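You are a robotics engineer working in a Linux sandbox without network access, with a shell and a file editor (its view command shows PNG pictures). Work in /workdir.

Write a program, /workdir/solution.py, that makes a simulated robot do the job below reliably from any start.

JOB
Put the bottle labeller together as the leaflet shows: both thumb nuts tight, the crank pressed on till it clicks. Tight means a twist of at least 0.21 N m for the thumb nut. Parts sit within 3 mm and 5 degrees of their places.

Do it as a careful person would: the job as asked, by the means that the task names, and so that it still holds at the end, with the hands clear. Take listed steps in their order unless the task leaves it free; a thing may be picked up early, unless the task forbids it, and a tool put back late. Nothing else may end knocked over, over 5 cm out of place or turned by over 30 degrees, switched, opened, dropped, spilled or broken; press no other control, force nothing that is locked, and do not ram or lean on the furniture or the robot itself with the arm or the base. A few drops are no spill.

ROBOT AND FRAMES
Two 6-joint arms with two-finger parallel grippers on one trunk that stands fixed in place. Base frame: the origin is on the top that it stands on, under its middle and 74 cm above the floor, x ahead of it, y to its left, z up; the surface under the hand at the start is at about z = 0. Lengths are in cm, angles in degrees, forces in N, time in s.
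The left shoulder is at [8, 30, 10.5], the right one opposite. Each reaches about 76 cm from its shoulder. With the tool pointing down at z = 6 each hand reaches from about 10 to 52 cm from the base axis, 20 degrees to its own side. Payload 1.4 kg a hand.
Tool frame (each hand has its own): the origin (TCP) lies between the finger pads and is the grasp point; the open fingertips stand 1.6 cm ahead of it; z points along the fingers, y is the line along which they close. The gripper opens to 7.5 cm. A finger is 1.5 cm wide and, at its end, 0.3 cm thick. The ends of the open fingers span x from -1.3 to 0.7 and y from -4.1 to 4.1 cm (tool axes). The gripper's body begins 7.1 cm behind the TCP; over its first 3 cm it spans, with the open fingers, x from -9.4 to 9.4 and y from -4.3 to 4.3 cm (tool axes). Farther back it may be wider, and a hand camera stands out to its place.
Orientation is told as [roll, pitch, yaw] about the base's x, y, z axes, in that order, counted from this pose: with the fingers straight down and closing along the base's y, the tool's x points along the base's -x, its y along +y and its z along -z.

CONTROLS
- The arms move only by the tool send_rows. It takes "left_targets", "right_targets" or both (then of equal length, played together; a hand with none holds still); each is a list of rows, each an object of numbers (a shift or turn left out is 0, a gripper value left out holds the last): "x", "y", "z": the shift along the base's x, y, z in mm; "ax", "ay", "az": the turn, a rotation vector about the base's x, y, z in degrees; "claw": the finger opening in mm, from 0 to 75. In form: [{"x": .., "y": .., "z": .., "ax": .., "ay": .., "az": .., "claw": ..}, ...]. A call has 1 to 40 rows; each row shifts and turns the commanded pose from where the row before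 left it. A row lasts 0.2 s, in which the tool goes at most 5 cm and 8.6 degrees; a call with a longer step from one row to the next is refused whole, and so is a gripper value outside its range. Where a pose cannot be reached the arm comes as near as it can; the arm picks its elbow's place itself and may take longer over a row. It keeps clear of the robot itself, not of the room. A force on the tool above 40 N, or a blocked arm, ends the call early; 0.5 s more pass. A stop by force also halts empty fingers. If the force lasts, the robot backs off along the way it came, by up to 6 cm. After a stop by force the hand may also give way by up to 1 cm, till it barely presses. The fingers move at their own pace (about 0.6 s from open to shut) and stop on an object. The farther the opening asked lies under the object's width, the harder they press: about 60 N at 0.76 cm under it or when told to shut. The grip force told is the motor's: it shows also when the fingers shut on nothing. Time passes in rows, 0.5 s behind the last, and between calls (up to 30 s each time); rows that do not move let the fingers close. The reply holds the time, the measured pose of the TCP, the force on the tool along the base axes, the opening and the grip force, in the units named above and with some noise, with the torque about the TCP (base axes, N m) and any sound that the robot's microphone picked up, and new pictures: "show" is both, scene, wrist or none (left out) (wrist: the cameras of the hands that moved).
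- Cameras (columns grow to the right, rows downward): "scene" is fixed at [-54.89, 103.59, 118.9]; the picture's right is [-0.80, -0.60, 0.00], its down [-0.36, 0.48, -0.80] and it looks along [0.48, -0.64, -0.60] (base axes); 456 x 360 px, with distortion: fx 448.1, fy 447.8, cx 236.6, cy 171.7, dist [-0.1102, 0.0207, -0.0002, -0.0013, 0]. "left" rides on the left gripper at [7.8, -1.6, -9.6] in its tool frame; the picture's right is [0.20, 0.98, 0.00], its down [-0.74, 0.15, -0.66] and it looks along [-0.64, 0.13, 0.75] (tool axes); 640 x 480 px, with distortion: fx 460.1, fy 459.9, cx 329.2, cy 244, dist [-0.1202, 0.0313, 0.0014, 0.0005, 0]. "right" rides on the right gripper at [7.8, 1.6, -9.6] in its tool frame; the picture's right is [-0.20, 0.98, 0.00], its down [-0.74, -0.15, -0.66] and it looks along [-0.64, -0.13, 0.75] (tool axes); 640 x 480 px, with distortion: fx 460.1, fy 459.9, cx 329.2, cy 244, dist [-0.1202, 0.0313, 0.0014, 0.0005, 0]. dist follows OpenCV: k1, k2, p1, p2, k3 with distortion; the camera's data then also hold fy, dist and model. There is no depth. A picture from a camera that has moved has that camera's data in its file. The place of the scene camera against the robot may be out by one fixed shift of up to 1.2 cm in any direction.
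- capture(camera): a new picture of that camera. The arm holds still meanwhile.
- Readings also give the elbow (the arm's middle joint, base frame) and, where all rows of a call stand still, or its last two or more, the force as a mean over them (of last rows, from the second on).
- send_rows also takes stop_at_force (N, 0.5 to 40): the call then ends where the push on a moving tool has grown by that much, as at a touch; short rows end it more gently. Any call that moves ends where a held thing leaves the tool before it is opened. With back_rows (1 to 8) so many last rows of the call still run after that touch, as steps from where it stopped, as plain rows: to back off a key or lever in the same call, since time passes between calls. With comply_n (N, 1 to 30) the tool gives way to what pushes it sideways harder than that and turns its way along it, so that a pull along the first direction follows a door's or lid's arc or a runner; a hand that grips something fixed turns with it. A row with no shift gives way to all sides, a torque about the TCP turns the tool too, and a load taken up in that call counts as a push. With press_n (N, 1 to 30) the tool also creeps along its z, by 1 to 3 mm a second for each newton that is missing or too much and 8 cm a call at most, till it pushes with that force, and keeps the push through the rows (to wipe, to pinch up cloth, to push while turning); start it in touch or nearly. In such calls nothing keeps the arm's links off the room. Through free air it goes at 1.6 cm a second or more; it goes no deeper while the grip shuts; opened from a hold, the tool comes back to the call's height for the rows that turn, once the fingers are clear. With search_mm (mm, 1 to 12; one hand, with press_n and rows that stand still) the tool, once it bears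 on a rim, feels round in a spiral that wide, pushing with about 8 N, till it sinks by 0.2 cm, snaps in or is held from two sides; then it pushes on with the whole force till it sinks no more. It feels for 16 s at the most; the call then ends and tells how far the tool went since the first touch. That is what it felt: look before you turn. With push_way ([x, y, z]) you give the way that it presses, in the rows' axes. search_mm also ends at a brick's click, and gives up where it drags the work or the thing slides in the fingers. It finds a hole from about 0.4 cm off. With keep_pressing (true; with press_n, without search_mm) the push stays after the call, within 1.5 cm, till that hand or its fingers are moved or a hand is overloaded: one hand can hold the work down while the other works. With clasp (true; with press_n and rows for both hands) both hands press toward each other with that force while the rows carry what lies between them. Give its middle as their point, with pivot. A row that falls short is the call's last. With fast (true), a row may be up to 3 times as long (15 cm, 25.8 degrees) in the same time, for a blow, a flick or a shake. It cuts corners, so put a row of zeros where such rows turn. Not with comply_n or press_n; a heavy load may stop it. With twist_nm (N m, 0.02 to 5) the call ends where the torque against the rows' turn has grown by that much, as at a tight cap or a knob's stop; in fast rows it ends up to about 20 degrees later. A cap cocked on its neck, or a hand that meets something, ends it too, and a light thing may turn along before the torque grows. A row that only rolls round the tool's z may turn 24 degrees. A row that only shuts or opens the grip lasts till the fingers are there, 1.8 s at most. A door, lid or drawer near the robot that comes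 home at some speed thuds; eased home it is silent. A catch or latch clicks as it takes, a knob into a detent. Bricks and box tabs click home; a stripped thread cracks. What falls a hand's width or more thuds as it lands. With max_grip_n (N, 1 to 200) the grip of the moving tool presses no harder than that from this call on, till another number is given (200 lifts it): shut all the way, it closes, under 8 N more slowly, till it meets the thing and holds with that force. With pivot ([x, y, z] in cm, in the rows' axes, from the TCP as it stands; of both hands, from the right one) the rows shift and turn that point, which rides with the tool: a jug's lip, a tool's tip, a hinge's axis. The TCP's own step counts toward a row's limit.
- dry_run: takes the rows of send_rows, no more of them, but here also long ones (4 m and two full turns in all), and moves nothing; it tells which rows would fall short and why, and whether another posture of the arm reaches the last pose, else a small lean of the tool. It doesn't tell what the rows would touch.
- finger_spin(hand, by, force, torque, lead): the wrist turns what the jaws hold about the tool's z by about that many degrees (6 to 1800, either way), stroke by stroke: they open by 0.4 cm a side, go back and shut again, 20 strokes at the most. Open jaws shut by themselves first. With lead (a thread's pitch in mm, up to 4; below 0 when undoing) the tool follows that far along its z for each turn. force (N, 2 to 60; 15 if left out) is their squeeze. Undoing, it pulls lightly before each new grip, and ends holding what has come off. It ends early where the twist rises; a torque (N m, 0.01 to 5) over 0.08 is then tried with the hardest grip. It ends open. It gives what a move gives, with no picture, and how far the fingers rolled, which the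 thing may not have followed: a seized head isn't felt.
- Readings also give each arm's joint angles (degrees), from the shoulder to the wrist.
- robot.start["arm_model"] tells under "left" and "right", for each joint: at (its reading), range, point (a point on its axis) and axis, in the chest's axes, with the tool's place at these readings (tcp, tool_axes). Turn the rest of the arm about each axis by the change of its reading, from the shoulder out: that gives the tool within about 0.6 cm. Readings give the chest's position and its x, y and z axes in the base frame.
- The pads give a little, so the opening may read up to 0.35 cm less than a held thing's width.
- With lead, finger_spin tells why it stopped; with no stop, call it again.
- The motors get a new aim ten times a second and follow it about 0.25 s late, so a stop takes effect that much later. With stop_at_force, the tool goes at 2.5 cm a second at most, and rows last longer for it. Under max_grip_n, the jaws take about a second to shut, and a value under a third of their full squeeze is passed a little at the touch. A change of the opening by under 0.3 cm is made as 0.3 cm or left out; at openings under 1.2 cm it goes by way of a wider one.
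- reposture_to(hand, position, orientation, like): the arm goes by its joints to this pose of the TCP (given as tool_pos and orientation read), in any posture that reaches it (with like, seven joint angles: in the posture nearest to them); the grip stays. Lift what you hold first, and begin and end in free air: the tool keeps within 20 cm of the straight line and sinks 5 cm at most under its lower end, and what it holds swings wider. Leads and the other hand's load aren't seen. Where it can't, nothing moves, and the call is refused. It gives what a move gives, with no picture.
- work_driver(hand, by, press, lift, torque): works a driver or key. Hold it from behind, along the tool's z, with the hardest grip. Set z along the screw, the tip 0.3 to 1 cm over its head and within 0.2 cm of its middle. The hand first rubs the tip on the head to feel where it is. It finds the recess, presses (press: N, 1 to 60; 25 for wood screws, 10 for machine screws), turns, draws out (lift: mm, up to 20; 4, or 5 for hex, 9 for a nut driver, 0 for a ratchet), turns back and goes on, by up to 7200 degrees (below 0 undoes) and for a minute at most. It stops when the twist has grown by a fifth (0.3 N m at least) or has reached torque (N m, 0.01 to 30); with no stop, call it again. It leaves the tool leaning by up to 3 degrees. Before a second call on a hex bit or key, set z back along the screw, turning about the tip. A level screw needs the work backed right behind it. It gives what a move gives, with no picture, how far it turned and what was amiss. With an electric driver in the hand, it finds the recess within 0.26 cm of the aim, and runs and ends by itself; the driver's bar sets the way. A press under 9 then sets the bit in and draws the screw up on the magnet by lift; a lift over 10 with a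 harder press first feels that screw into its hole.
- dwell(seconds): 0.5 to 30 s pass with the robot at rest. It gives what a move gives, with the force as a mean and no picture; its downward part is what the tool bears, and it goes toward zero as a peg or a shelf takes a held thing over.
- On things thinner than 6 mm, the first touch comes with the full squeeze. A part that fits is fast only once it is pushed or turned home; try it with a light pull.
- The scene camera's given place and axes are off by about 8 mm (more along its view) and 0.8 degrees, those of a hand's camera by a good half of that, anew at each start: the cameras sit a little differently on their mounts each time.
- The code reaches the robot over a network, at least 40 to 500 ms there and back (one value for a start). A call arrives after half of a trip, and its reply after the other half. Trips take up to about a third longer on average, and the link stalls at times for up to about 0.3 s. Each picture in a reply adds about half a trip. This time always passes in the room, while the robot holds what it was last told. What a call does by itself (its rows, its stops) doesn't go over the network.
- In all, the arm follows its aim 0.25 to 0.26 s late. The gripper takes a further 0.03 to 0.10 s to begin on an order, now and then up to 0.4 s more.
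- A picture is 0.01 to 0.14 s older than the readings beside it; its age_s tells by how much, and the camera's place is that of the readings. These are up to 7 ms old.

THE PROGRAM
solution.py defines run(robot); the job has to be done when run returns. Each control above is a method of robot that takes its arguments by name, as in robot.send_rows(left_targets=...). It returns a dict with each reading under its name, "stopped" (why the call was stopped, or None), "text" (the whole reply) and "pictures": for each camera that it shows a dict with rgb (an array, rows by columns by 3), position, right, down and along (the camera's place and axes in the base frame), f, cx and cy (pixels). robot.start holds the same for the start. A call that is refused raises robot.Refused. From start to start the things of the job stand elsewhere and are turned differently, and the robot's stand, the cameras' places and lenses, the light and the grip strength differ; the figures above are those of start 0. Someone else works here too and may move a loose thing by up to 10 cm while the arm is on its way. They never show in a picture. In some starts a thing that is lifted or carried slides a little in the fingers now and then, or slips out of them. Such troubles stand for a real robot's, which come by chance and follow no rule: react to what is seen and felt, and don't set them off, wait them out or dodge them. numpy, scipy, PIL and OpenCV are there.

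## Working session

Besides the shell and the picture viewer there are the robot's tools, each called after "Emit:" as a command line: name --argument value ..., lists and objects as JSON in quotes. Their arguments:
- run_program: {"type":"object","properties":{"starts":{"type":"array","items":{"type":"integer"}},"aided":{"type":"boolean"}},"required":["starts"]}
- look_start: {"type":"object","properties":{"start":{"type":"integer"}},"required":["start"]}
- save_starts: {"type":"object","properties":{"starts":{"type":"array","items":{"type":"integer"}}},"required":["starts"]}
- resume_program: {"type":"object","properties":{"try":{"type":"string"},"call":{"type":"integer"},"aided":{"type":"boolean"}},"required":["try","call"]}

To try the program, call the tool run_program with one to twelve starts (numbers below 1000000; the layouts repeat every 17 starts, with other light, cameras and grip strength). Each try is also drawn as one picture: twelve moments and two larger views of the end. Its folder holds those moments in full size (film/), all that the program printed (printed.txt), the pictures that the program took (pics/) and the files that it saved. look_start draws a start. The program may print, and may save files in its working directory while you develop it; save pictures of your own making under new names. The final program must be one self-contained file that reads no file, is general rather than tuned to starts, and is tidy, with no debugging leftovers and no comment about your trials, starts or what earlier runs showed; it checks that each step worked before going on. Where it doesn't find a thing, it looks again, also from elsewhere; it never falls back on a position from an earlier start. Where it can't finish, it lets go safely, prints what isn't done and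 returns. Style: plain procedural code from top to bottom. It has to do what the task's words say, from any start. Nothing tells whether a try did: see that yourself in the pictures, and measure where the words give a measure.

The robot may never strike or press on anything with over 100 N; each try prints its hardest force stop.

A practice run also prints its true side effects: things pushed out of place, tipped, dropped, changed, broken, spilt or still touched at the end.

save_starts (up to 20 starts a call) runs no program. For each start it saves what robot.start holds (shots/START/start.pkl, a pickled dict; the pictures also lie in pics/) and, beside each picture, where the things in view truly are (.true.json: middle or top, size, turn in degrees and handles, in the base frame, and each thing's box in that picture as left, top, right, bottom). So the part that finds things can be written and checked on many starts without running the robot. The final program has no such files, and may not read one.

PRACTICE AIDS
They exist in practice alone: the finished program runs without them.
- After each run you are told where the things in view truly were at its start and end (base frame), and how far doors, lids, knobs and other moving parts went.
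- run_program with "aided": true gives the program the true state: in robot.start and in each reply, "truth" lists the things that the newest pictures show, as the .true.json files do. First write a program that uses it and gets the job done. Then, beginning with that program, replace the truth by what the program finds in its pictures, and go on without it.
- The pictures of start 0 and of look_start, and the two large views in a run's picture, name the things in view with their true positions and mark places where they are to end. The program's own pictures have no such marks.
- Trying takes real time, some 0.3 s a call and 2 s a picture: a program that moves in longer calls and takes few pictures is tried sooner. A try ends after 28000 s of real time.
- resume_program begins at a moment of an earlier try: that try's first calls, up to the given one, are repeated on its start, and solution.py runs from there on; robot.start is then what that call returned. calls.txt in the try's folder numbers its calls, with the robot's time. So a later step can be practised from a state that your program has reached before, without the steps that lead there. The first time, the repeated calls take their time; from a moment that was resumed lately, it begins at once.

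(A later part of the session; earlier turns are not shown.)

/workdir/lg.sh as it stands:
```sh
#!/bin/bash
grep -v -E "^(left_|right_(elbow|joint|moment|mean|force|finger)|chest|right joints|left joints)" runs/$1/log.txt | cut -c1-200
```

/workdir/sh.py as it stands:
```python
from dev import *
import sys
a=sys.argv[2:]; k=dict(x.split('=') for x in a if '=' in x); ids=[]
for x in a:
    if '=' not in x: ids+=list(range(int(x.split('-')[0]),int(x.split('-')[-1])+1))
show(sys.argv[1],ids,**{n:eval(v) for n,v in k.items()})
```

```bash
cd /workdir; for s in 102 104 107 109 111 115; do echo "=== $s"; ./lg.sh 014_start$s | grep -E " (mount|trouble|search|again|resync) |heard|hop " | cut -c1-170 | awk '{k=$3$4$5$6; if($3=="hop"){h++} else {if(h)print "   hops",h; h=0; print}}' | head -60; done
```

```text
=== 102
  57    149 mount reel plate real=178.68
  79    236 search reel plate score=0.75 at=[56.24 22.82 0.08]
  99    281 trouble  text=no free way for the left hand | None
 114    314 mount reel plate real=239.67
 176    434 mount label reel real=287.46
 233    553 mount reel cover real=335.11
 283    646 mount thumb nut 1 real=379.91
 298    680 trouble  text=the left hand was stopped | None
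 302    686 mount thumb nut 1 real=394.27
 521   1270 mount guide roller 1 real=759.81
 584   1386 mount guide roller 2 real=827.51
 640   1495 mount press roller real=874.05
 694   1606 mount bridge bar real=929.64
 742   1703 mount thumb nut 2 real=970.45
 764   1768 search thumb nut 2 score=0.68 at=[38.63 27.93 0.66]
1016   2357 mount peel plate real=1423.37
1064   2458 mount winding spool real=1469.79
1120   2556 mount crank real=1528.51
1175   2679 search crank score=0.65 at=[18.21 -5.38 1.22]
1281 ! {'heard': 'snap'}
=== 104
  57    140 mount reel plate real=168.85
  77    209 trouble  text=the left hand was stopped on its way | stopped in row 4 (left hand): the held thing left the tool; the commanded pose is now the measured one
  81    215 mount reel plate real=192.95
  97    249 search reel plate score=0.76 at=[46.82 24.67 0.88]
 155    346 mount label reel real=246.95
 206    439 mount reel cover real=285.71
 255    526 mount thumb nut 1 real=328.44
 450    981 mount guide roller 1 real=622.29
 508   1090 mount guide roller 2 real=679.83
 562   1189 mount press roller real=734.22
 647   1352 mount bridge bar real=816.61
 668   1399 trouble  text=the right hand was stopped on its way | stopped in row 25 (right hand): the held thing left the tool; the commanded pose is now the measured one
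 672   1406 mount bridge bar real=833.84
 688   1438 search bridge bar score=0.79 at=[27.88 -33.09 0.73]
 733   1518 mount thumb nut 2 real=882.78
 977   2068 mount peel plate real=1266.65
1029   2161 mount winding spool real=1311.94
1085   2256 mount crank real=1367.65
1196   2462 trouble  text=the right hand was stopped on its way | None
1199   2467 mount crank real=1484.59
1209   2491 trouble  text=the right hand was stopped on its way | None
1212   2496 mount crank real=1496.57
1272   2603 trouble  text=the right hand was stopped on its way | None
1275   2608 mount crank real=1551.33
1285   2634 trouble  text=the right hand was stopped on its way | None
1288   2638 mount crank real=1564.40
1323   2704 trouble  text=the right hand was stopped on its way | None
=== 107
  57    141 mount reel plate real=168.55
 113    262 mount label reel real=217.73
 169    360 mount reel cover real=255.81
 221    464 mount thumb nut 1 real=306.15
 385    888 trouble  text=the right hand was stopped while it turned | stopped in row 22 (right hand): the held thing left the tool; the commanded pose is now the measure
 389    894 mount thumb nut 1 real=571.51
 473   1116 mount guide roller 1 real=707.49
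 529   1207 mount guide roller 2 real=761.59
   hops 12
 803   1593 trouble  text=a move was refused: row 5 steps farther than a row can; nothing moved | None
 817   1615 mount guide roller 2 real=1013.27
   hops 14
1062   1940 trouble  text=a move was refused: row 5 steps farther than a row can; nothing moved | None
1075   1962 mount guide roller 2 real=1239.74
   hops 21
1408   2401 trouble  text=the guide roller 2 did not go onto its place | None
1422   2422 mount guide roller 2 real=1564.13
   hops 12
1641   2708 trouble  text=a move was refused: row 5 steps farther than a row can; nothing moved | None
1653   2730 mount guide roller 2 real=1773.73
   hops 21
2008   3191 trouble  text=the guide roller 2 did not go onto its place | None
=== 109
  57    135 mount reel plate real=179.66
 114    253 mount label reel real=228.00
 167    343 mount reel cover real=265.95
 215    432 mount thumb nut 1 real=306.55
 422    931 mount guide roller 1 real=661.30
 477   1027 mount guide roller 2 real=718.47
 522   1093 trouble  text=a move was refused: row 5 steps farther than a row can; nothing moved | None
 535   1112 mount guide roller 2 real=778.92
 589   1193 mount press roller real=818.86
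 610   1238 trouble  text=the right hand was stopped on its way | stopped in row 7 (right hand): the held thing left the tool; the commanded pose is now the measured one
 614   1243 mount press roller real=836.60
 631   1280 search press roller score=0.84 at=[38.04 -63.39 1.18]
 688   1373 mount bridge bar real=893.62
 739   1458 mount thumb nut 2 real=933.65
 910   1853 mount peel plate real=1214.61
 957   1935 mount winding spool real=1252.21
1012   2017 mount crank real=1297.53
1201   2318 trouble  text=the crank does not come to sit in its place | None
1205   2323 mount crank real=1461.83
1375   2594 trouble  text=the crank does not come to sit in its place | None
1378   2598 mount crank real=1607.86
1442 ! {'heard': 'snap'}
=== 111
  57    126 mount reel plate real=161.78
 111    231 mount label reel real=208.54
 165    323 mount reel cover real=247.45
 211    390 mount thumb nut 1 real=278.50
 535    975 trouble  text=the right hand was stopped while it turned | stopped in row 13 (right hand): the held thing left the tool; the commanded pose is now the measure
 539    980 mount thumb nut 1 real=665.34
 600   1115 trouble  text=the right hand was stopped while it turned | stopped in row 13 (right hand): the held thing left the tool; the commanded pose is now the measure
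 604   1120 mount thumb nut 1 real=746.77
2433   4735 mount guide roller 1 real=3247.02
2488   4816 mount guide roller 2 real=3287.47
=== 115
  57    148 mount reel plate real=173.46
 111    277 mount label reel real=222.51
 166    378 mount reel cover real=264.11
 186    418 search reel cover score=0.82 at=[40.36 3.08 0.97]
 235    509 mount thumb nut 1 real=321.43
   hops 1
 467   1090 mount guide roller 1 real=673.18
 524   1208 mount guide roller 2 real=730.40
 578   1312 mount press roller real=785.09
 632   1412 mount bridge bar real=830.27
 681   1501 mount thumb nut 2 real=870.87
 893   2009 mount peel plate real=1201.54
 940   2103 mount winding spool real=1242.64
 996   2197 mount crank real=1286.07
1132 ! {'heard': 'snap'}
```

```bash
cd /workdir && ./lg.sh 014_start107 | awk '$1>=221 && $1<=620' | grep -v -E " (lower|over) " | cut -c1-190
```

```text
 221    464 follow deck share=0.59 count=925 moved=[-1.5 1.4 0.9 -0.0 -0.0 0.1]
 221    464 follow left board share=0.72 count=254 moved=[0.4 -1.5 0.1 0.0 -0.0 -0.1]
 221    464 pinned reel cover free=0.69 score=0.68 off=[0.08 0.05 0.00]
 221    464 locate reel cover score=0.68 moved=[1.7 0.5 -0.8 -0.4 0.0 -0.0] pic51
 221    464 check reel cover beside=0.03 over=0.06 lean=0.17
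 221    464 mount thumb nut 1 real=306.15
 228    486 follow left board share=0.75 count=302 moved=[-3.4 0.8 0.8 0.0 0.0 -0.1]
 228    486 locate thumb nut 1 score=0.44 moved=[-1.9 0.5 -0.1 6.3 7.2 -1.8] pic54
 228    486 check thumb nut 1 beside=37.30 over=-8.06 lean=10.51
 228    486 plan thumb nut 1 hand=left final=False costs=[1.01 0.39 1.20] tilts=[10.51 0.26] at=[25.50 22.87 0.79]
 233    493 approach thumb nut 1 score=0.64 moved=[-0.8 0.9 0.9 -0.0 -0.0 0.0] pic57
 240    502 closed thumb nut 1 width=2.92 off=[-0.00 -0.00 -0.10] force=39.00
 243    509 load thumb nut 1 share=0.69 count=71 all=[0.55 0.28 0.62 0.32 0.34 0.46 0.69 0.35] moved=[2.8 0.1 -0.2 0.1 7.4 -0.0] pic58
 259    547 follow left board share=0.61 count=307 moved=[-1.5 -0.1 0.9 -0.0 0.0 -0.2]
 259    547 locate thumb nut 1 score=0.69 moved=[0.3 -2.9 2.6 0.7 -0.7 0.0] pic59
 259    547 check thumb nut 1 beside=22.22 over=-7.90 lean=0.00
 259    547 plan thumb nut 1 hand=right final=True costs=[0.44 0.00 0.00] tilts=[0.26 0.26] at=[15.12 -5.47 0.95]
 264    557 approach thumb nut 1 score=0.50 moved=[0.1 1.2 0.4 0.1 -0.1 -0.0] pic62
 271    566 closed thumb nut 1 width=2.84 off=[0.02 0.00 -0.10] force=39.80
 276    578 load thumb nut 1 share=0.68 count=60 all=[0.37 0.31 0.44 0.44 0.31 0.54 0.68 0.38] moved=[1.3 0.4 0.3 0.0 7.7 -0.0] pic63
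 276    578 deck deck share=0.55 count=172 moved=[0.4 0.0 -0.3 0.1 -0.0 -0.1] pic63
 279    580 load thumb nut 1 share=0.69 count=60 all=[0.69 0.49 0.33 0.46 0.56 0.59 0.45 0.37] moved=[-0.3 0.1 0.1 -0.0 -0.8 0.0] pic64
 279    580 deck deck share=0.54 count=165 moved=[0.5 -0.7 -0.9 0.0 0.1 -0.2] pic64
 287    591 wiggle  radius=0.25 went=[-0.8 -1.2 -5.7 0.3 0.7 -0.1] force=[1.20 1.00 2.40]
 290    595 turn  ran=True went=[-1.4 -0.3 -0.6 0.4 -0.6 -41.0] moment=[0.12 -0.08 0.05] force=[-1.40 -1.20 2.00] width=2.84
 299    611 follow deck share=0.58 count=641 moved=[0.5 -0.5 -0.1 -0.0 0.0 0.1]
 299    611 follow left board share=0.80 count=421 moved=[-1.0 -0.4 0.3 0.0 -0.0 -0.0]
 299    611 pinned thumb nut 1 free=0.60 score=0.58 off=[0.08 0.81 0.00]
 299    611 locate thumb nut 1 score=0.58 moved=[0.4 2.3 -1.4 -0.7 0.8 -0.0] pic65
 299    611 check thumb nut 1 beside=0.02 over=0.65 lean=0.07
 304    620 approach thumb nut 1 score=0.62 moved=[-0.4 0.2 0.2 0.0 0.0 -0.0] pic68
 310    626 turn  ran=True went=[-0.1 0.4 -2.5 -0.3 0.5 5.6] moment=[-0.01 -0.02 0.01] force=[2.90 2.00 1.50] width=4.39
 315    641 turn  ran=True went=[2.1 -1.4 -0.4 0.7 1.0 126.0] moment=[0.01 -0.12 0.06] force=[2.20 0.60 0.00] width=2.92
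 317    651 turn  ran=True went=[-1.1 2.1 0.2 -0.8 -0.6 -126.4] moment=[-0.04 0.01 0.01] force=[0.80 1.10 0.30] width=4.32
 322    665 turn  ran=True went=[0.3 1.3 -0.7 0.4 0.6 126.9] moment=[-0.03 -0.01 0.02] force=[0.60 0.00 0.60] width=2.92
 324    675 turn  ran=True went=[-0.4 2.0 -0.3 -1.3 -0.2 -126.5] moment=[0.01 0.02 -0.02] force=[1.40 1.60 0.70] width=4.32
 329    689 turn  ran=True went=[1.0 -0.4 -1.1 0.7 0.4 126.6] moment=[-0.02 -0.12 -0.01] force=[0.90 1.50 0.40] width=2.88
 331    700 turn  ran=True went=[0.6 1.2 -1.1 -1.1 -0.3 -126.3] moment=[0.01 -0.02 -0.01] force=[1.40 1.00 -0.30] width=4.36
 336    714 turn  ran=True went=[1.2 -0.0 -0.7 -0.5 -0.5 126.1] moment=[-0.05 0.10 0.07] force=[2.40 1.30 0.50] width=2.88
 338    724 turn  ran=True went=[-1.3 1.1 -0.3 -0.9 -0.2 -126.4] moment=[-0.01 0.00 0.00] force=[0.90 2.00 1.50] width=4.39
 343    738 turn  ran=True went=[1.0 0.3 -0.5 0.8 0.5 126.4] moment=[-0.07 0.00 0.08] force=[2.80 2.00 0.80] width=2.92
 345    749 turn  ran=True went=[0.8 1.2 0.2 -1.3 -0.5 -126.4] moment=[-0.04 0.02 -0.02] force=[2.10 1.60 1.90] width=4.32
 350    763 turn  ran=True went=[0.4 0.8 -0.9 0.6 0.4 126.6] moment=[0.00 -0.01 0.05] force=[2.00 1.00 1.10] width=2.92
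 352    773 turn  ran=True went=[-0.2 1.2 0.6 -1.2 -0.2 -126.6] moment=[-0.03 0.03 -0.02] force=[1.30 2.10 1.40] width=4.32
 357    787 turn  ran=True went=[1.6 -0.6 -0.9 0.1 1.0 126.6] moment=[-0.01 -0.12 0.05] force=[-0.60 -1.30 0.70] width=2.88
 359    797 turn  ran=True went=[-1.2 2.5 -0.9 -0.6 -0.8 -126.3] moment=[-0.03 0.06 -0.01] force=[2.20 1.70 0.70] width=4.36
 364    812 turn  ran=True went=[1.9 -1.0 -0.9 0.2 0.6 126.4] moment=[-0.05 -0.04 0.03] force=[1.90 0.30 2.00] width=2.88
 366    822 turn  ran=True went=[-0.4 1.5 -0.2 -1.0 -0.4 -126.7] moment=[-0.04 -0.01 -0.02] force=[2.00 1.50 1.10] width=4.36
 371    836 turn  ran=True went=[1.1 0.4 -0.8 0.1 0.6 126.1] moment=[-0.04 -0.09 0.05] force=[2.30 1.70 0.60] width=2.92
 373    846 turn  ran=True went=[-0.2 0.8 0.0 -1.0 -0.3 -126.5] moment=[-0.02 0.03 -0.04] force=[0.90 2.10 0.50] width=4.32
 378    864 turn  ran=True went=[1.4 -1.2 -0.8 0.1 1.1 126.9] moment=[-0.03 -0.09 0.13] force=[0.50 0.20 0.00] width=2.88
 380    874 turn  ran=True went=[-0.9 3.0 0.5 -0.7 -0.5 -126.8] moment=[0.01 0.02 -0.04] force=[0.90 1.30 0.90] width=4.36
 385 ! {'stopped': 'stopped in row 22 (right hand): the held thing left the tool; the commanded pose is now the measured one', 'stopped in row 22 (right hand)': 'the held thing left the tool
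 385    888 turn  ran=False went=[22.8 8.7 0.7 7.3 -0.9 -130.9] moment=[-0.05 -0.02 0.01] force=[-0.20 -0.30 0.70] width=0.00
 385    888 trouble  text=the right hand was stopped while it turned | stopped in row 22 (right hand): the held thing left the tool; the commanded pose is now the measured one
 389    894 mount thumb nut 1 real=571.51
 397    910 follow deck share=0.60 count=688 moved=[-0.5 -0.2 0.1 0.0 0.0 -0.5]
 397    910 follow left board share=0.78 count=358 moved=[-0.4 -0.4 1.0 0.0 0.0 -0.5]
 397    910 pinned thumb nut 1 free=0.39 score=0.54 off=[0.17 0.55 0.00]
 397    910 locate thumb nut 1 score=0.54 moved=[0.2 -0.2 -6.6 -0.0 -0.0 -0.0] pic69
 397    910 check thumb nut 1 beside=0.02 over=0.02 lean=0.03
 403    928 approach thumb nut 1 score=0.68 moved=[0.0 -0.3 -0.3 0.0 -0.0 0.0] pic72
 409    935 turn  ran=True went=[-0.7 -0.0 -6.0 -0.9 -0.1 6.0] moment=[0.04 0.00 0.00] force=[0.10 0.00 -0.30] width=4.36
 414    953 turn  ran=True went=[0.5 -0.5 1.3 1.1 -0.3 126.4] moment=[0.02 -0.09 0.00] force=[0.60 1.20 0.80] width=2.88
 416    963 turn  ran=True went=[1.4 1.7 -0.1 -0.9 -0.2 -126.7] moment=[-0.02 0.02 -0.02] force=[0.30 1.40 0.10] width=4.39
 421    980 turn  ran=True went=[1.1 -0.7 -1.1 0.9 -0.1 126.1] moment=[0.01 -0.04 0.06] force=[-1.40 -0.10 -0.10] width=2.88
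 423    991 turn  ran=True went=[0.0 2.0 -0.9 -1.3 -0.7 -126.1] moment=[0.00 0.03 -0.04] force=[1.80 1.50 0.00] width=4.39
 428   1008 turn  ran=True went=[1.2 -1.0 -0.8 0.7 -0.2 126.4] moment=[-0.04 0.09 -0.02] force=[2.90 0.80 0.40] width=2.92
 430   1019 turn  ran=True went=[0.4 1.4 0.4 -0.7 -0.4 -126.8] moment=[-0.02 0.06 -0.04] force=[0.00 1.60 -0.10] width=4.39
 435   1036 turn  ran=True went=[0.8 -0.5 1.6 1.0 -0.8 126.3] moment=[0.01 -0.04 0.03] force=[-0.30 0.60 -1.70] width=2.92
 437   1046 turn  ran=True went=[0.4 1.1 0.4 -0.8 0.1 -126.8] moment=[-0.03 0.01 -0.05] force=[0.70 0.40 0.60] width=4.39
 442   1064 turn  ran=True went=[1.1 -0.3 -0.4 1.0 -0.3 126.4] moment=[0.00 -0.05 0.03] force=[0.30 0.80 1.90] width=2.92
 444   1074 turn  ran=True went=[-0.6 0.4 -0.8 -0.7 -0.4 -126.5] moment=[0.01 -0.01 -0.03] force=[0.70 1.90 -0.10] width=4.32
 449 ! {'stopped': 'stopped in row 3 (right hand): the torque grew by the amount asked; the commanded pose is now the measured one', 'stopped in row 3 (right hand)': 'the torque grew by the 
 449   1081 turn  ran=False went=[-0.2 0.6 -0.3 -0.1 -0.0 -2.4] moment=[0.05 -0.04 0.03] force=[1.10 0.00 1.00] width=2.92
 451   1083 turn  ran=True went=[0.4 0.4 -2.8 0.0 -0.0 2.5] moment=[0.00 0.01 -0.05] force=[0.80 1.40 -0.40] width=4.39
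 455   1089 turn  ran=True went=[0.0 0.5 0.1 -0.0 -0.0 0.0] moment=[-0.06 0.03 0.10] force=[0.90 0.10 0.20] width=2.84
 456   1090 turn  ran=True went=[0.4 -0.8 -0.4 0.0 0.1 -0.4] moment=[-0.17 0.05 0.17] force=[0.00 0.10 0.60] width=2.84
 457   1092 turn  ran=True went=[-0.5 1.0 0.1 0.0 -0.1 -0.5] moment=[-0.14 0.12 0.22] force=[-0.10 0.80 0.30] width=2.84
 458   1093 turn  ran=True went=[0.1 -0.1 0.1 0.1 -0.1 -0.7] moment=[-0.17 0.12 0.24] force=[0.80 0.00 -0.30] width=2.84
 459   1094 turn  ran=True went=[-0.1 -0.1 -0.0 -0.0 0.2 -1.2] moment=[-0.11 0.07 0.23] force=[-1.00 -1.20 -0.50] width=2.84
 460   1096 turn  ran=True went=[0.0 0.1 -0.0 0.1 -0.2 -0.9] moment=[-0.15 0.14 0.25] force=[0.30 0.30 0.40] width=2.84
 461   1097 turn  ran=True went=[-0.2 0.1 -0.0 -0.1 0.1 -1.1] moment=[0.02 -0.11 0.28] force=[-1.50 -0.20 -0.10] width=2.84
 462   1098 turn  ran=True went=[-0.1 -0.0 0.1 0.1 -0.0 -0.8] moment=[-0.18 0.15 0.28] force=[-0.50 -0.90 0.00] width=2.84
 463   1100 turn  ran=True went=[0.3 -0.3 0.0 0.1 -0.0 -0.9] moment=[0.06 -0.13 0.38] force=[-0.20 -0.90 0.20] width=2.84
 465   1102 turn  ran=True went=[3.2 3.2 4.5 0.2 -0.5 2.6] moment=[-0.02 0.01 -0.01] force=[1.30 0.40 0.90] width=4.32
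 473   1116 follow deck share=0.56 count=801 moved=[0.3 1.1 -0.1 -0.0 0.0 0.4]
 473   1116 follow left board share=0.85 count=481 moved=[-0.6 -0.7 0.0 0.0 -0.0 -0.1]
 473   1116 pinned thumb nut 1 free=0.57 score=0.53 off=[0.07 0.09 0.00]
 473   1116 locate thumb nut 1 score=0.53 moved=[0.1 -0.2 1.0 0.0 -0.0 0.0] pic73
 473   1116 check thumb nut 1 beside=0.03 over=0.10 lean=0.01
 473   1116 mount guide roller 1 real=707.49
 479   1133 follow right board share=0.81 count=211 moved=[-2.3 0.0 1.1 -0.0 -0.0 0.0]
 479   1133 locate guide roller 1 score=0.63 moved=[-0.1 0.2 1.0 0.5 0.3 -0.0] pic76
 479   1133 check guide roller 1 beside=38.10 over=-0.57 lean=0.00
 479   1133 plan guide roller 1 hand=right final=True costs=[0.30 0.56 0.00] tilts=[0.26 0.26] at=[27.50 -57.62 3.57]
 484   1141 approach guide roller 1 score=0.65 moved=[-0.5 -0.4 -0.4 -0.1 -0.4 0.0] pic79
 491   1150 closed guide roller 1 width=2.09 off=[-0.02 -0.00 -0.08] force=51.10
 496   1160 load guide roller 1 share=0.63 count=74 all=[0.63 0.39 0.41 0.38 0.32 0.41 0.41 0.36] moved=[-0.2 0.0 -0.0 0.0 1.1 0.0] pic80
 496   1160 deck deck share=0.59 count=183 moved=[-0.2 -1.2 -1.1 0.0 -0.0 -0.2] pic80
 499   1162 load guide roller 1 share=0.75 count=75 all=[0.57 0.44 0.75 0.39 0.31 0.35 0.35 0.37] moved=[-1.7 -0.5 3.4 0.2 -0.5 -0.0] pic81
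 499   1162 deck deck share=0.58 count=178 moved=[-0.3 -1.7 -1.4 0.0 -0.1 -0.2] pic81
 529   1207 follow deck share=0.54 count=830 moved=[-0.3 -1.5 1.4 -0.0 -0.0 -0.1]
 529   1207 follow left board share=0.66 count=273 moved=[-0.2 -2.0 0.1 0.0 -0.0 -0.1]
 529   1207 pinned guide roller 1 free=0.57 score=0.57 off=[0.08 0.01 0.00]
 529   1207 locate guide roller 1 score=0.57 moved=[0.5 0.5 2.9 -1.0 0.4 -0.0] pic82
 529   1207 check guide roller 1 beside=0.03 over=0.02 lean=0.14
 529   1207 mount guide roller 2 real=761.59
 536   1233 follow right board share=0.69 count=162 moved=[-1.0 0.1 0.9 -0.0 0.0 0.3]
 536   1233 locate guide roller 2 score=0.67 moved=[-0.3 0.2 2.5 -0.1 0.2 -0.0] pic85
 536   1233 check guide roller 2 beside=39.32 over=-0.66 lean=0.65
 536   1233 plan guide roller 2 hand=right final=True costs=[0.17 0.68 0.88] tilts=[42.65 42.00] at=[27.17 -62.58 3.62]
 541   1240 approach guide roller 2 score=0.67 moved=[1.8 0.4 -0.4 -0.2 0.0 -0.0] pic88
 548   1249 closed guide roller 2 width=2.09 off=[0.02 0.00 0.02] force=50.70
 554   1263 load guide roller 2 share=0.74 count=81 all=[0.74 0.41 0.49 0.44 0.39 0.51 0.56 0.44] moved=[-0.8 0.2 -0.1 -0.1 -0.2 0.1] pic89
 554   1263 deck deck share=0.45 count=243 moved=[-1.2 0.9 0.9 0.2 0.2 0.1] pic89
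 557   1265 load guide roller 2 share=0.74 count=81 all=[0.74 0.39 0.46 0.42 0.39 0.55 0.56 0.45] moved=[-0.1 0.1 0.1 -0.0 -0.1 0.0] pic90
 557   1265 deck deck share=0.54 count=251 moved=[-1.1 1.0 0.3 0.1 0.1 0.1] pic90
 576   1289 wiggle  radius=0.25 went=[-6.4 1.7 -8.4 0.2 1.4 -0.4] force=[0.00 -1.00 2.20]
 588   1316 follow deck share=0.32 count=1079 moved=[-0.4 -1.3 -1.2 -0.0 0.0 -0.3]
 588   1316 pinned guide roller 2 free=0.68 score=0.28 off=[0.70 -0.01 0.00]
 588   1316 locate guide roller 2 score=0.68 moved=[-0.3 -1.0 -0.1 -0.4 0.4 -0.0] pic91
 588   1316 check guide roller 2 beside=0.70 over=-0.01 lean=0.00
 588   1316 plan guide roller 2 hand=right final=True costs=[0.30 0.58 0.00] tilts=[0.26 0.26] at=[28.46 -23.16 4.27]
 593   1329 approach guide roller 2 score=0.71 moved=[0.7 -0.4 -0.0 -0.1 -0.1 0.0] pic94
 600   1338 closed guide roller 2 width=2.09 off=[-0.01 0.00 -0.06] force=50.80
 605   1345 load guide roller 2 share=0.65 count=76 all=[0.65 0.43 0.70 0.46 0.32 0.34 0.39 0.33] moved=[0.8 0.4 0.2 -0.2 0.8 0.0] pic95
 605   1345 deck deck share=0.29 count=330 moved=[-1.8 1.8 1.1 0.0 0.0 -0.0] pic95
 608   1347 load guide roller 2 share=0.70 count=78 all=[0.63 0.42 0.70 0.42 0.30 0.32 0.38 0.34] moved=[-1.5 -0.1 3.4 -0.2 -0.3 0.0] pic96
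 608   1347 deck deck share=0.26 count=323 moved=[-1.9 1.5 1.0 -0.0 -0.0 -0.1] pic96
 618   1361 wiggle  radius=0.25 went=[1.5 -3.7 -0.0 -0.4 -0.5 -0.8] force=[1.30 -0.10 5.30]
 618   1361 hop guide roller 2 lead=0.15 hop=[0.03 0.15 0.00] height=-0.28
```

```bash
cd /workdir && ./lg.sh 014_start107 | awk '$1>=496 && $1<=588' | grep -E " (lower|over|wiggle) " | cut -c1-190; python sh.py 014_start107 89 90 91 92 cols=2 allthings=True
```

```text
 501   1165 over  miss=[-0.7 -2.4 -7.9 -0.1 -0.1 0.0]
 502   1166 over  miss=[-0.8 -2.0 -8.0 -0.1 -0.1 0.0]
 503   1167 over  miss=[0.1 -0.3 -6.5 -0.1 -0.1 0.0]
 504   1168 over  miss=[0.3 0.4 -3.9 0.0 -0.1 0.0]
 505   1169 over  miss=[0.3 0.3 -2.5 -0.1 -0.1 0.0]
 506   1170 lower  height=6.31 sag=0.06 miss=[0.1 0.7 -63.1 0.0 -0.1 0.0] force=[1.40 1.70 0.60]
 507   1171 lower  height=5.97 sag=0.02 miss=[0.5 -0.3 -59.7 -0.4 -0.2 -0.1] force=[1.60 0.40 0.00]
 508   1172 lower  height=5.31 sag=-0.05 miss=[0.3 -0.2 -53.1 -0.4 -0.1 -0.1] force=[0.20 1.20 0.10]
 509   1174 lower  height=4.83 sag=0.08 miss=[0.0 -1.0 -48.3 -0.5 -0.0 -0.2] force=[-0.10 0.60 -0.30]
 510   1175 lower  height=4.33 sag=0.18 miss=[0.2 -0.9 -43.3 -0.5 -0.0 -0.1] force=[0.40 0.90 0.50]
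 511   1176 lower  height=3.67 sag=0.12 miss=[0.3 -1.3 -36.7 -0.6 0.1 -0.2] force=[0.90 1.40 1.20]
 512   1177 lower  height=3.15 sag=0.19 miss=[0.1 -1.0 -31.5 -0.8 0.2 -0.2] force=[-0.70 1.00 0.40]
 513   1178 lower  height=2.62 sag=0.27 miss=[0.1 -1.5 -26.2 -0.9 0.3 -0.1] force=[0.50 -0.30 0.50]
 514   1180 lower  height=2.05 sag=0.30 miss=[-0.2 -1.9 -20.5 -0.9 0.4 -0.1] force=[0.10 0.20 0.80]
 515   1181 lower  height=1.44 sag=0.29 miss=[-0.2 -1.5 -14.4 -0.9 0.4 -0.1] force=[0.50 1.30 0.60]
 516   1182 lower  height=0.85 sag=0.30 miss=[-0.2 -1.4 -8.5 -0.9 0.3 -0.1] force=[-0.30 1.50 0.40]
 517   1183 lower  height=0.25 sag=0.30 miss=[-0.2 -1.6 -2.5 -1.0 0.3 -0.1] force=[0.30 0.30 -0.30]
 518   1184 lower  height=-0.12 sag=0.23 miss=[-0.0 -1.6 1.2 -1.0 0.2 -0.1] force=[-0.70 0.40 1.90]
 519   1185 lower  height=-0.14 sag=0.51 miss=[-0.1 -1.7 1.4 -1.0 0.2 -0.1] force=[0.20 1.00 4.60]
 557   1265 over  miss=[-0.6 -0.5 -9.1 -0.3 -0.1 -0.0]
 558   1266 over  miss=[0.5 -0.4 -7.3 -0.2 -0.3 -0.0]
 559   1267 over  miss=[-0.1 -0.1 -4.8 -0.2 -0.3 0.2]
 560   1268 over  miss=[0.6 -0.4 -3.2 -0.2 -0.3 0.1]
 561   1269 over  miss=[-0.1 -0.6 -2.5 -0.2 -0.1 -0.1]
 562   1270 over  miss=[-0.0 -0.7 -2.5 -0.2 -0.1 -0.1]
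 564   1272 lower  height=6.18 sag=0.03 miss=[0.2 -0.6 -61.8 -0.1 0.3 -0.1] force=[0.40 -1.00 0.20]
 565   1273 lower  height=5.97 sag=0.12 miss=[-0.8 0.1 -59.7 -0.1 0.5 -0.1] force=[0.50 0.40 1.30]
 566   1275 lower  height=5.33 sag=0.08 miss=[-0.5 -0.7 -53.3 -0.1 0.6 -0.2] force=[0.00 -0.70 0.60]
 567   1276 lower  height=4.84 sag=0.19 miss=[-0.6 -0.6 -48.4 -0.1 0.6 -0.2] force=[0.70 0.20 0.00]
 568   1277 lower  height=4.22 sag=0.17 miss=[-0.2 0.3 -42.2 -0.1 0.7 -0.2] force=[1.00 -0.90 0.70]
 569   1278 lower  height=3.71 sag=0.26 miss=[-0.3 0.6 -37.1 -0.0 0.9 -0.2] force=[0.80 -0.50 0.30]
 570   1279 lower  height=3.08 sag=0.23 miss=[-0.8 0.7 -30.8 -0.0 0.8 -0.1] force=[0.20 -0.30 1.80]
 571   1280 lower  height=2.45 sag=0.20 miss=[-0.9 0.3 -24.5 -0.0 0.8 -0.2] force=[0.30 0.00 -0.70]
 572   1282 lower  height=1.90 sag=0.25 miss=[-1.0 0.5 -19.0 0.0 0.7 -0.3] force=[0.20 0.20 0.10]
 573   1283 lower  height=1.26 sag=0.21 miss=[-1.1 0.6 -12.6 0.0 0.7 -0.3] force=[0.60 -0.80 0.50]
 574   1284 lower  height=0.84 sag=0.39 miss=[-0.9 0.5 -8.4 0.1 0.7 -0.2] force=[-0.40 0.20 2.90]
 575   1285 lower  height=0.82 sag=0.67 miss=[-0.9 0.5 -8.2 -0.0 0.8 -0.2] force=[-0.50 -0.40 5.40]
 576   1289 wiggle  radius=0.25 went=[-6.4 1.7 -8.4 0.2 1.4 -0.4] force=[0.00 -1.00 2.20]
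 578   1291 lower  height=-0.04 sag=0.11 miss=[5.3 -1.7 0.4 -0.3 0.5 0.2] force=[1.10 -1.60 2.70]
```

View /workdir/pics/m.png

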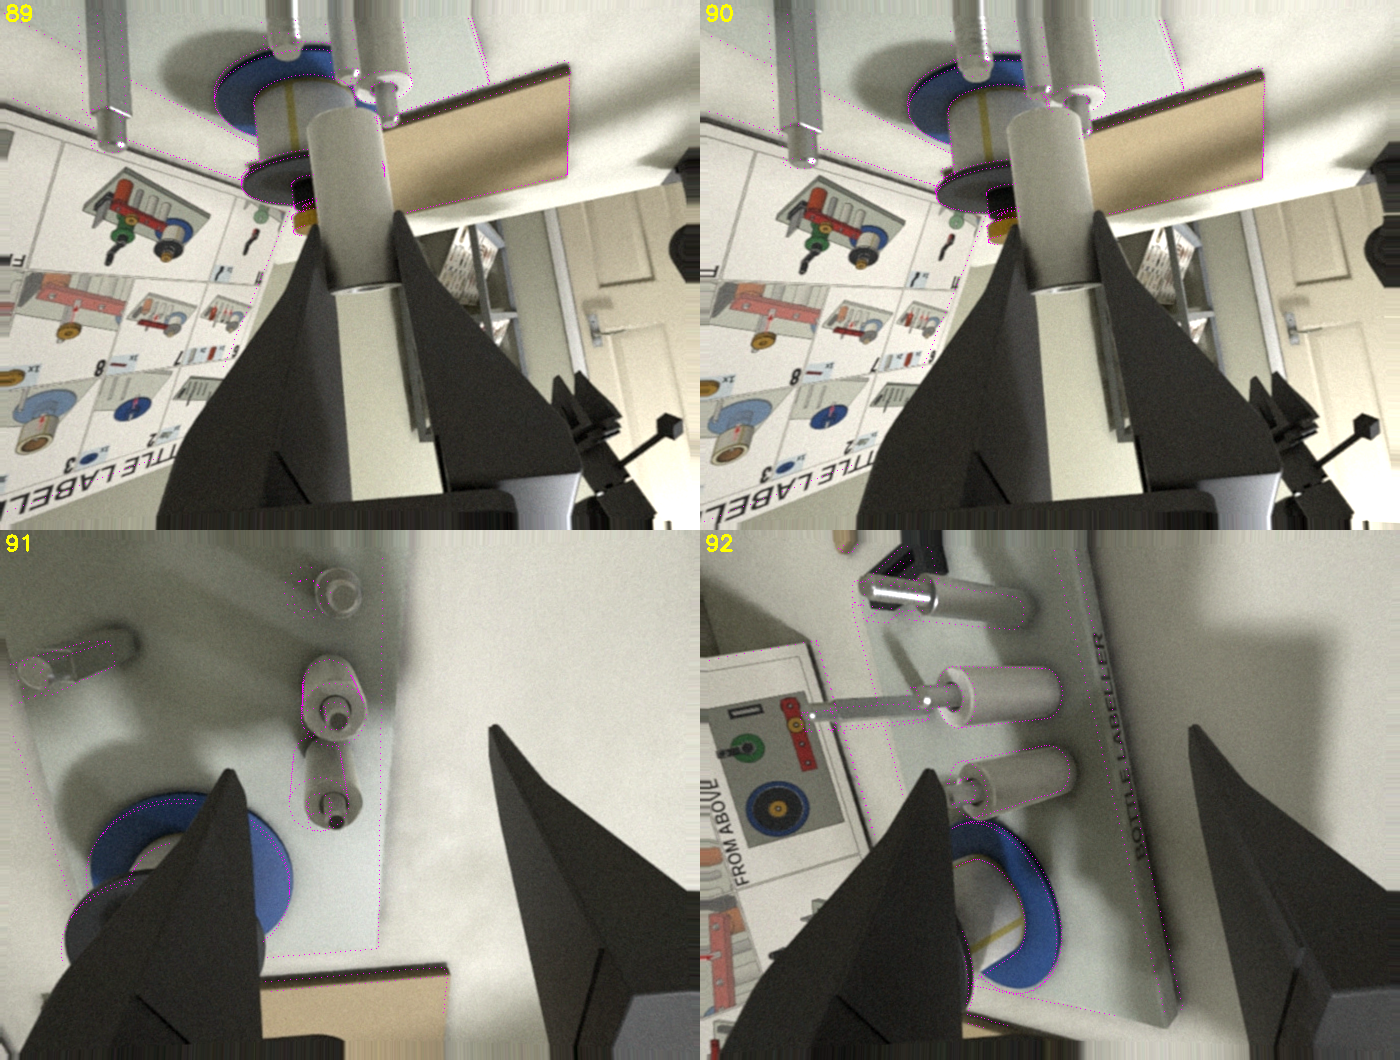

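```bash
cd /workdir && ./lg.sh 014_start111 | awk '$1>=211 && $1<=760' | grep -v -E " (lower|over|follow) " | cut -c1-175 | awk '!/turn  ran=True/ || /width=2/' | head -120
```

```text
 211    390 pinned reel cover free=0.68 score=0.68 off=[0.09 0.10 0.00]
 211    390 locate reel cover score=0.68 moved=[-0.4 2.0 -0.2 0.1 -0.8 -0.0] pic51
 211    390 check reel cover beside=0.05 over=0.09 lean=0.14
 211    390 mount thumb nut 1 real=278.50
 217    406 locate thumb nut 1 score=0.68 moved=[-0.1 0.9 1.0 -4.9 -2.8 -0.0] pic54
 217    406 check thumb nut 1 beside=23.01 over=-7.33 lean=0.00
 217    406 plan thumb nut 1 hand=left final=False costs=[0.36 0.41 1.20] tilts=[0.26 0.26] at=[27.31 13.20 1.49]
 222    415 approach thumb nut 1 score=0.71 moved=[0.6 0.1 -0.3 0.0 0.0 -0.0] pic57
 229    423 closed thumb nut 1 width=2.90 off=[-0.02 0.00 -0.07] force=36.20
 233    435 load thumb nut 1 share=0.59 count=62 all=[0.52 0.43 0.34 0.37 0.49 0.54 0.59 0.33] moved=[1.3 0.0 -1.0 -0.0 7.6 0.0] pic58
 251    476 locate thumb nut 1 score=0.58 moved=[1.5 0.6 0.6 0.5 -0.3 0.0] pic59
 251    476 check thumb nut 1 beside=16.25 over=-7.98 lean=0.00
 251    476 plan thumb nut 1 hand=right final=True costs=[0.56 0.00 0.00] tilts=[0.26 0.26] at=[20.21 -8.03 0.88]
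 256    480 approach thumb nut 1 score=0.56 moved=[0.8 0.7 -0.2 -0.1 -0.1 0.0] pic62
 263    489 closed thumb nut 1 width=2.90 off=[0.00 0.00 -0.17] force=35.40
 268    496 load thumb nut 1 share=0.63 count=63 all=[0.41 0.36 0.53 0.49 0.45 0.58 0.63 0.44] moved=[1.6 0.1 0.0 0.0 7.4 0.0] pic63
 268    496 deck deck share=0.58 count=181 moved=[-0.1 -2.0 -1.1 0.0 -0.0 0.0] pic63
 271    497 load thumb nut 1 share=0.63 count=63 all=[0.63 0.44 0.47 0.46 0.61 0.57 0.43 0.41] moved=[-0.1 -0.1 0.1 -0.0 -0.4 0.0] pic64
 271    497 deck deck share=0.63 count=153 moved=[-1.0 -2.3 -0.6 -0.0 -0.0 -0.1] pic64
 279    506 turn  ran=True went=[-1.3 -0.5 -0.1 1.2 -0.2 -41.4] moment=[0.01 0.00 0.04] force=[-2.40 -2.50 1.40] width=2.90
 288    520 pinned thumb nut 1 free=0.63 score=0.60 off=[0.12 0.83 0.00]
 288    520 locate thumb nut 1 score=0.60 moved=[0.4 2.0 -3.2 -0.8 1.0 -0.0] pic65
 288    520 check thumb nut 1 beside=0.02 over=0.62 lean=0.05
 293    529 approach thumb nut 1 score=0.65 moved=[-0.2 -0.7 -0.2 0.0 -0.0 0.0] pic68
 304    542 turn  ran=True went=[-0.9 -1.3 0.4 -0.2 -0.0 -77.2] moment=[0.00 0.01 0.10] force=[-1.40 -2.70 -0.50] width=2.88
 311    554 turn  ran=True went=[-0.1 -1.6 0.4 -0.4 -0.1 -77.7] moment=[-0.02 0.01 0.02] force=[0.70 -0.30 0.70] width=2.94
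 318    567 turn  ran=True went=[-0.5 -1.1 0.1 0.2 0.2 -77.7] moment=[0.01 -0.05 0.05] force=[-3.10 -2.00 -0.70] width=2.87
 325    580 turn  ran=True went=[-0.3 -1.6 -0.0 -0.1 -0.2 -77.4] moment=[-0.02 0.02 0.06] force=[-2.30 -1.90 0.20] width=2.93
 332    593 turn  ran=True went=[-0.3 -1.0 0.6 0.2 0.3 -77.6] moment=[-0.03 0.08 0.04] force=[-0.40 0.50 -0.60] width=2.87
 339    605 turn  ran=True went=[0.0 -1.2 0.5 -0.1 0.3 -77.2] moment=[-0.02 -0.01 0.06] force=[-0.40 0.40 0.60] width=2.93
 346    618 turn  ran=True went=[-0.6 -1.1 0.3 0.0 0.1 -77.5] moment=[0.00 -0.09 0.04] force=[-2.40 -3.00 0.70] width=2.88
 353    631 turn  ran=True went=[-0.8 -0.6 0.3 0.0 -0.2 -77.4] moment=[0.05 -0.06 0.03] force=[-1.70 -2.60 0.70] width=2.93
 360    644 turn  ran=True went=[-0.3 -1.5 0.3 -0.5 -0.2 -77.4] moment=[-0.01 0.17 0.08] force=[0.40 0.20 -0.50] width=2.88
 367    657 turn  ran=True went=[-0.0 -0.8 0.4 0.1 0.2 -77.3] moment=[-0.02 0.07 0.05] force=[-3.30 -3.50 -0.20] width=2.93
 374    669 turn  ran=True went=[-1.0 -0.4 0.2 -0.3 -0.1 -77.1] moment=[0.01 0.04 0.06] force=[-2.20 -2.50 -0.50] width=2.87
 381    682 turn  ran=True went=[-0.8 -0.7 0.4 0.1 -0.1 -77.4] moment=[-0.09 -0.04 0.06] force=[0.80 0.30 0.40] width=2.93
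 388    695 turn  ran=True went=[-0.6 -1.3 0.4 -0.4 -0.5 -77.6] moment=[0.02 0.03 0.06] force=[-3.20 -3.50 0.20] width=2.88
 395    708 turn  ran=True went=[-0.3 -1.8 0.6 -0.5 0.1 -77.4] moment=[0.02 -0.01 0.06] force=[-1.20 -1.80 0.10] width=2.93
 402    721 turn  ran=True went=[0.7 -0.3 0.1 0.4 0.1 -77.6] moment=[0.02 -0.02 0.03] force=[-0.60 -1.00 0.10] width=2.87
 409    733 turn  ran=True went=[-0.4 -0.8 0.3 0.1 0.1 -77.2] moment=[0.06 0.06 0.08] force=[-1.90 -1.50 -0.30] width=2.93
 416    746 turn  ran=True went=[0.1 0.3 0.0 0.1 -0.0 -77.4] moment=[-0.01 0.04 0.03] force=[-1.10 -1.40 1.00] width=2.87
 423    759 turn  ran=True went=[0.1 -1.5 0.2 0.2 0.3 -77.3] moment=[-0.05 0.03 0.05] force=[-0.10 0.20 -0.10] width=2.93
 430    772 turn  ran=True went=[0.1 -0.2 -0.1 0.6 0.2 -77.1] moment=[0.01 0.12 0.10] force=[-0.10 0.30 -0.40] width=2.87
 437    785 turn  ran=True went=[-0.0 -0.9 0.3 -0.4 0.4 -77.3] moment=[-0.01 0.02 0.08] force=[-1.80 -1.20 0.20] width=2.93
 444    798 turn  ran=True went=[0.7 0.4 0.3 0.3 -0.0 -77.3] moment=[-0.03 0.12 0.04] force=[2.30 -0.30 0.60] width=2.87
 451    811 turn  ran=True went=[-1.7 -0.3 0.8 -0.7 -0.0 -77.2] moment=[-0.01 -0.04 0.04] force=[-4.00 -3.10 0.80] width=2.93
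 458    824 turn  ran=True went=[-0.7 -1.8 0.3 0.0 -0.2 -77.4] moment=[0.00 0.06 0.06] force=[-1.70 -1.60 -0.40] width=2.88
 465    837 turn  ran=True went=[-0.4 -1.0 0.1 -0.2 -0.0 -77.5] moment=[0.04 -0.08 0.04] force=[-2.70 -2.70 0.30] width=2.93
 472    850 turn  ran=True went=[-0.6 -1.2 0.6 -0.1 0.0 -77.3] moment=[0.03 -0.04 0.03] force=[-1.90 -2.20 -0.20] width=2.87
 479    863 turn  ran=True went=[-0.4 -1.6 0.3 -0.2 0.1 -77.6] moment=[0.04 -0.06 0.05] force=[-3.70 -3.90 0.20] width=2.94
 486    876 turn  ran=True went=[-0.8 -1.2 0.2 0.1 -0.0 -77.1] moment=[-0.02 0.14 0.04] force=[-2.50 -2.40 -0.40] width=2.88
 493    888 turn  ran=True went=[0.3 -0.8 0.4 0.2 0.0 -77.2] moment=[0.00 0.04 0.09] force=[-1.10 -1.20 -0.60] width=2.93
 500    903 turn  ran=True went=[0.1 -1.2 0.3 -0.5 0.1 -76.8] moment=[0.00 -0.01 0.15] force=[-2.50 -1.50 0.00] width=2.91
 507    917 turn  ran=True went=[-0.4 0.9 1.3 0.7 0.0 -76.7] moment=[0.01 0.06 0.17] force=[-0.70 -1.60 0.10] width=2.91
 514    932 turn  ran=True went=[-0.1 0.9 1.7 -0.0 0.4 -76.6] moment=[0.05 0.03 0.18] force=[-3.20 -2.40 0.00] width=2.91
 521    945 turn  ran=True went=[0.4 -0.0 1.5 0.3 0.3 -76.8] moment=[0.01 -0.01 0.16] force=[-3.40 -1.70 0.40] width=2.91
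 528    959 turn  ran=True went=[0.2 1.3 2.3 0.2 0.0 -76.7] moment=[0.04 0.07 0.14] force=[-1.70 -2.10 -2.90] width=2.91
 535 ! {'stopped': 'stopped in row 13 (right hand): the held thing left the tool; the commanded pose is now the measured one', 'stopped in row 13 (right hand)': 'the held thin
 535    975 turn  ran=False went=[4.4 21.4 0.9 5.5 2.6 -77.2] moment=[0.06 -0.03 -0.04] force=[0.10 1.20 -0.20] width=0.49
 535    975 trouble  text=the right hand was stopped while it turned | stopped in row 13 (right hand): the held thing left the tool; the commanded pose is now the measured one
 539    980 mount thumb nut 1 real=665.34
 548   1009 pinned thumb nut 1 free=0.29 score=0.54 off=[0.12 0.59 0.00]
 548   1009 locate thumb nut 1 score=0.54 moved=[0.0 0.5 -6.5 -0.0 -0.0 -0.0] pic69
 548   1009 check thumb nut 1 beside=0.01 over=-0.05 lean=0.01
 554   1028 approach thumb nut 1 score=0.64 moved=[0.1 -0.1 -0.1 0.1 0.1 -0.0] pic72
 565   1043 turn  ran=True went=[0.3 3.3 1.6 -0.5 -0.6 -76.2] moment=[0.04 0.07 0.11] force=[0.90 0.30 -0.50] width=2.88
 572   1057 turn  ran=True went=[-0.2 2.7 1.2 -0.5 -0.4 -76.6] moment=[-0.02 0.02 0.12] force=[-2.50 -0.50 0.00] width=2.90
 579   1071 turn  ran=True went=[-0.4 2.9 1.4 -0.4 -0.8 -76.5] moment=[0.03 0.07 0.19] force=[-1.90 -2.20 -0.40] width=2.88
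 586   1085 turn  ran=True went=[-0.4 1.8 1.7 -0.5 -0.7 -76.7] moment=[0.00 0.01 0.12] force=[-2.10 -2.30 1.10] width=2.88
 593   1099 turn  ran=True went=[-1.0 1.6 1.5 -0.9 -0.4 -76.8] moment=[0.03 0.02 0.12] force=[-2.10 -2.30 -0.20] width=2.88
 600 ! {'stopped': 'stopped in row 13 (right hand): the held thing left the tool; the commanded pose is now the measured one', 'stopped in row 13 (right hand)': 'the held thin
 600   1115 turn  ran=False went=[2.0 18.2 1.8 3.0 1.0 -77.3] moment=[0.04 0.00 0.05] force=[-1.00 3.30 0.20] width=1.19
 600   1115 trouble  text=the right hand was stopped while it turned | stopped in row 13 (right hand): the held thing left the tool; the commanded pose is now the measured one
 604   1120 mount thumb nut 1 real=746.77
 613   1142 pinned thumb nut 1 free=0.61 score=0.58 off=[0.11 -0.03 0.00]
 613   1142 locate thumb nut 1 score=0.58 moved=[-0.2 0.2 0.1 -0.0 -0.0 -0.0] pic73
 613   1142 check thumb nut 1 beside=0.02 over=-0.05 lean=0.05
 619   1156 approach thumb nut 1 score=0.63 moved=[-1.0 -0.5 0.5 0.1 0.1 0.0] pic76
 630   1170 turn  ran=True went=[0.1 8.0 0.5 2.0 0.6 -70.4] moment=[-0.06 -0.02 0.12] force=[-0.70 1.70 0.40] width=2.84
 637   1185 turn  ran=True went=[-0.4 2.3 2.1 0.4 0.3 -71.5] moment=[0.00 -0.02 0.03] force=[-1.30 -2.40 0.10] width=2.88
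 644   1199 turn  ran=True went=[-0.9 0.3 1.8 0.3 0.5 -71.5] moment=[0.01 -0.02 0.06] force=[-2.90 -2.10 -0.10] width=2.88
 651   1214 turn  ran=True went=[-0.8 1.5 1.8 0.3 0.5 -71.1] moment=[-0.02 -0.01 0.03] force=[-2.50 -2.20 -0.10] width=2.88
 658   1228 turn  ran=True went=[-0.7 2.2 1.5 1.0 0.3 -71.3] moment=[-0.02 0.07 0.02] force=[-0.10 -1.70 0.20] width=2.88
 665   1242 turn  ran=True went=[-0.3 1.1 1.8 0.7 0.6 -71.1] moment=[0.05 0.00 0.08] force=[-3.30 -2.00 0.30] width=2.88
 672   1255 turn  ran=True went=[-1.4 0.6 1.3 0.5 0.5 -71.1] moment=[0.00 -0.04 0.01] force=[-2.30 -1.30 0.30] width=2.90
 679   1269 turn  ran=True went=[-0.3 1.4 1.4 0.7 0.2 -71.1] moment=[0.01 -0.02 0.01] force=[-1.70 -1.40 0.50] width=2.90
 686   1283 turn  ran=True went=[0.2 1.5 2.2 0.7 0.0 -71.6] moment=[0.01 0.04 0.05] force=[-2.40 -1.40 -0.20] width=2.90
 693   1296 turn  ran=True went=[0.7 0.6 1.3 0.9 -0.2 -71.1] moment=[0.06 -0.03 0.07] force=[-1.80 -0.80 -0.10] width=2.90
 700   1310 turn  ran=True went=[0.3 7.4 2.1 1.4 0.7 -71.0] moment=[0.00 0.06 0.08] force=[-1.90 -1.50 0.10] width=2.84
 707   1324 turn  ran=True went=[-0.4 0.6 1.8 0.6 0.4 -71.4] moment=[0.04 0.01 0.07] force=[0.10 0.40 -0.60] width=2.90
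 714   1338 turn  ran=True went=[-0.3 8.1 0.9 1.2 0.5 -70.7] moment=[0.03 -0.03 0.10] force=[-1.80 -2.20 0.40] width=2.84
 721   1352 turn  ran=True went=[-0.1 2.0 1.9 1.0 0.1 -71.1] moment=[-0.01 -0.02 0.07] force=[-2.10 -0.60 0.20] width=2.91
 728   1366 turn  ran=True went=[0.1 1.8 1.7 0.7 0.1 -71.2] moment=[-0.03 0.02 0.05] force=[0.50 1.40 3.00] width=2.91
 735   1380 turn  ran=True went=[-0.4 7.8 1.2 1.3 0.6 -71.1] moment=[0.03 0.04 0.08] force=[-1.20 -1.30 -0.30] width=2.83
 742   1394 turn  ran=True went=[1.0 7.0 1.9 1.8 0.9 -71.3] moment=[0.04 0.04 0.13] force=[-1.70 -0.60 -0.60] width=2.84
 749   1408 turn  ran=True went=[-0.8 1.8 1.6 0.3 0.0 -71.3] moment=[0.07 -0.05 0.05] force=[-2.50 -3.20 0.30] width=2.91
 756   1421 turn  ran=True went=[-0.2 1.7 1.4 0.7 0.0 -71.1] moment=[0.02 0.04 0.07] force=[-0.90 -2.50 -0.40] width=2.93
```

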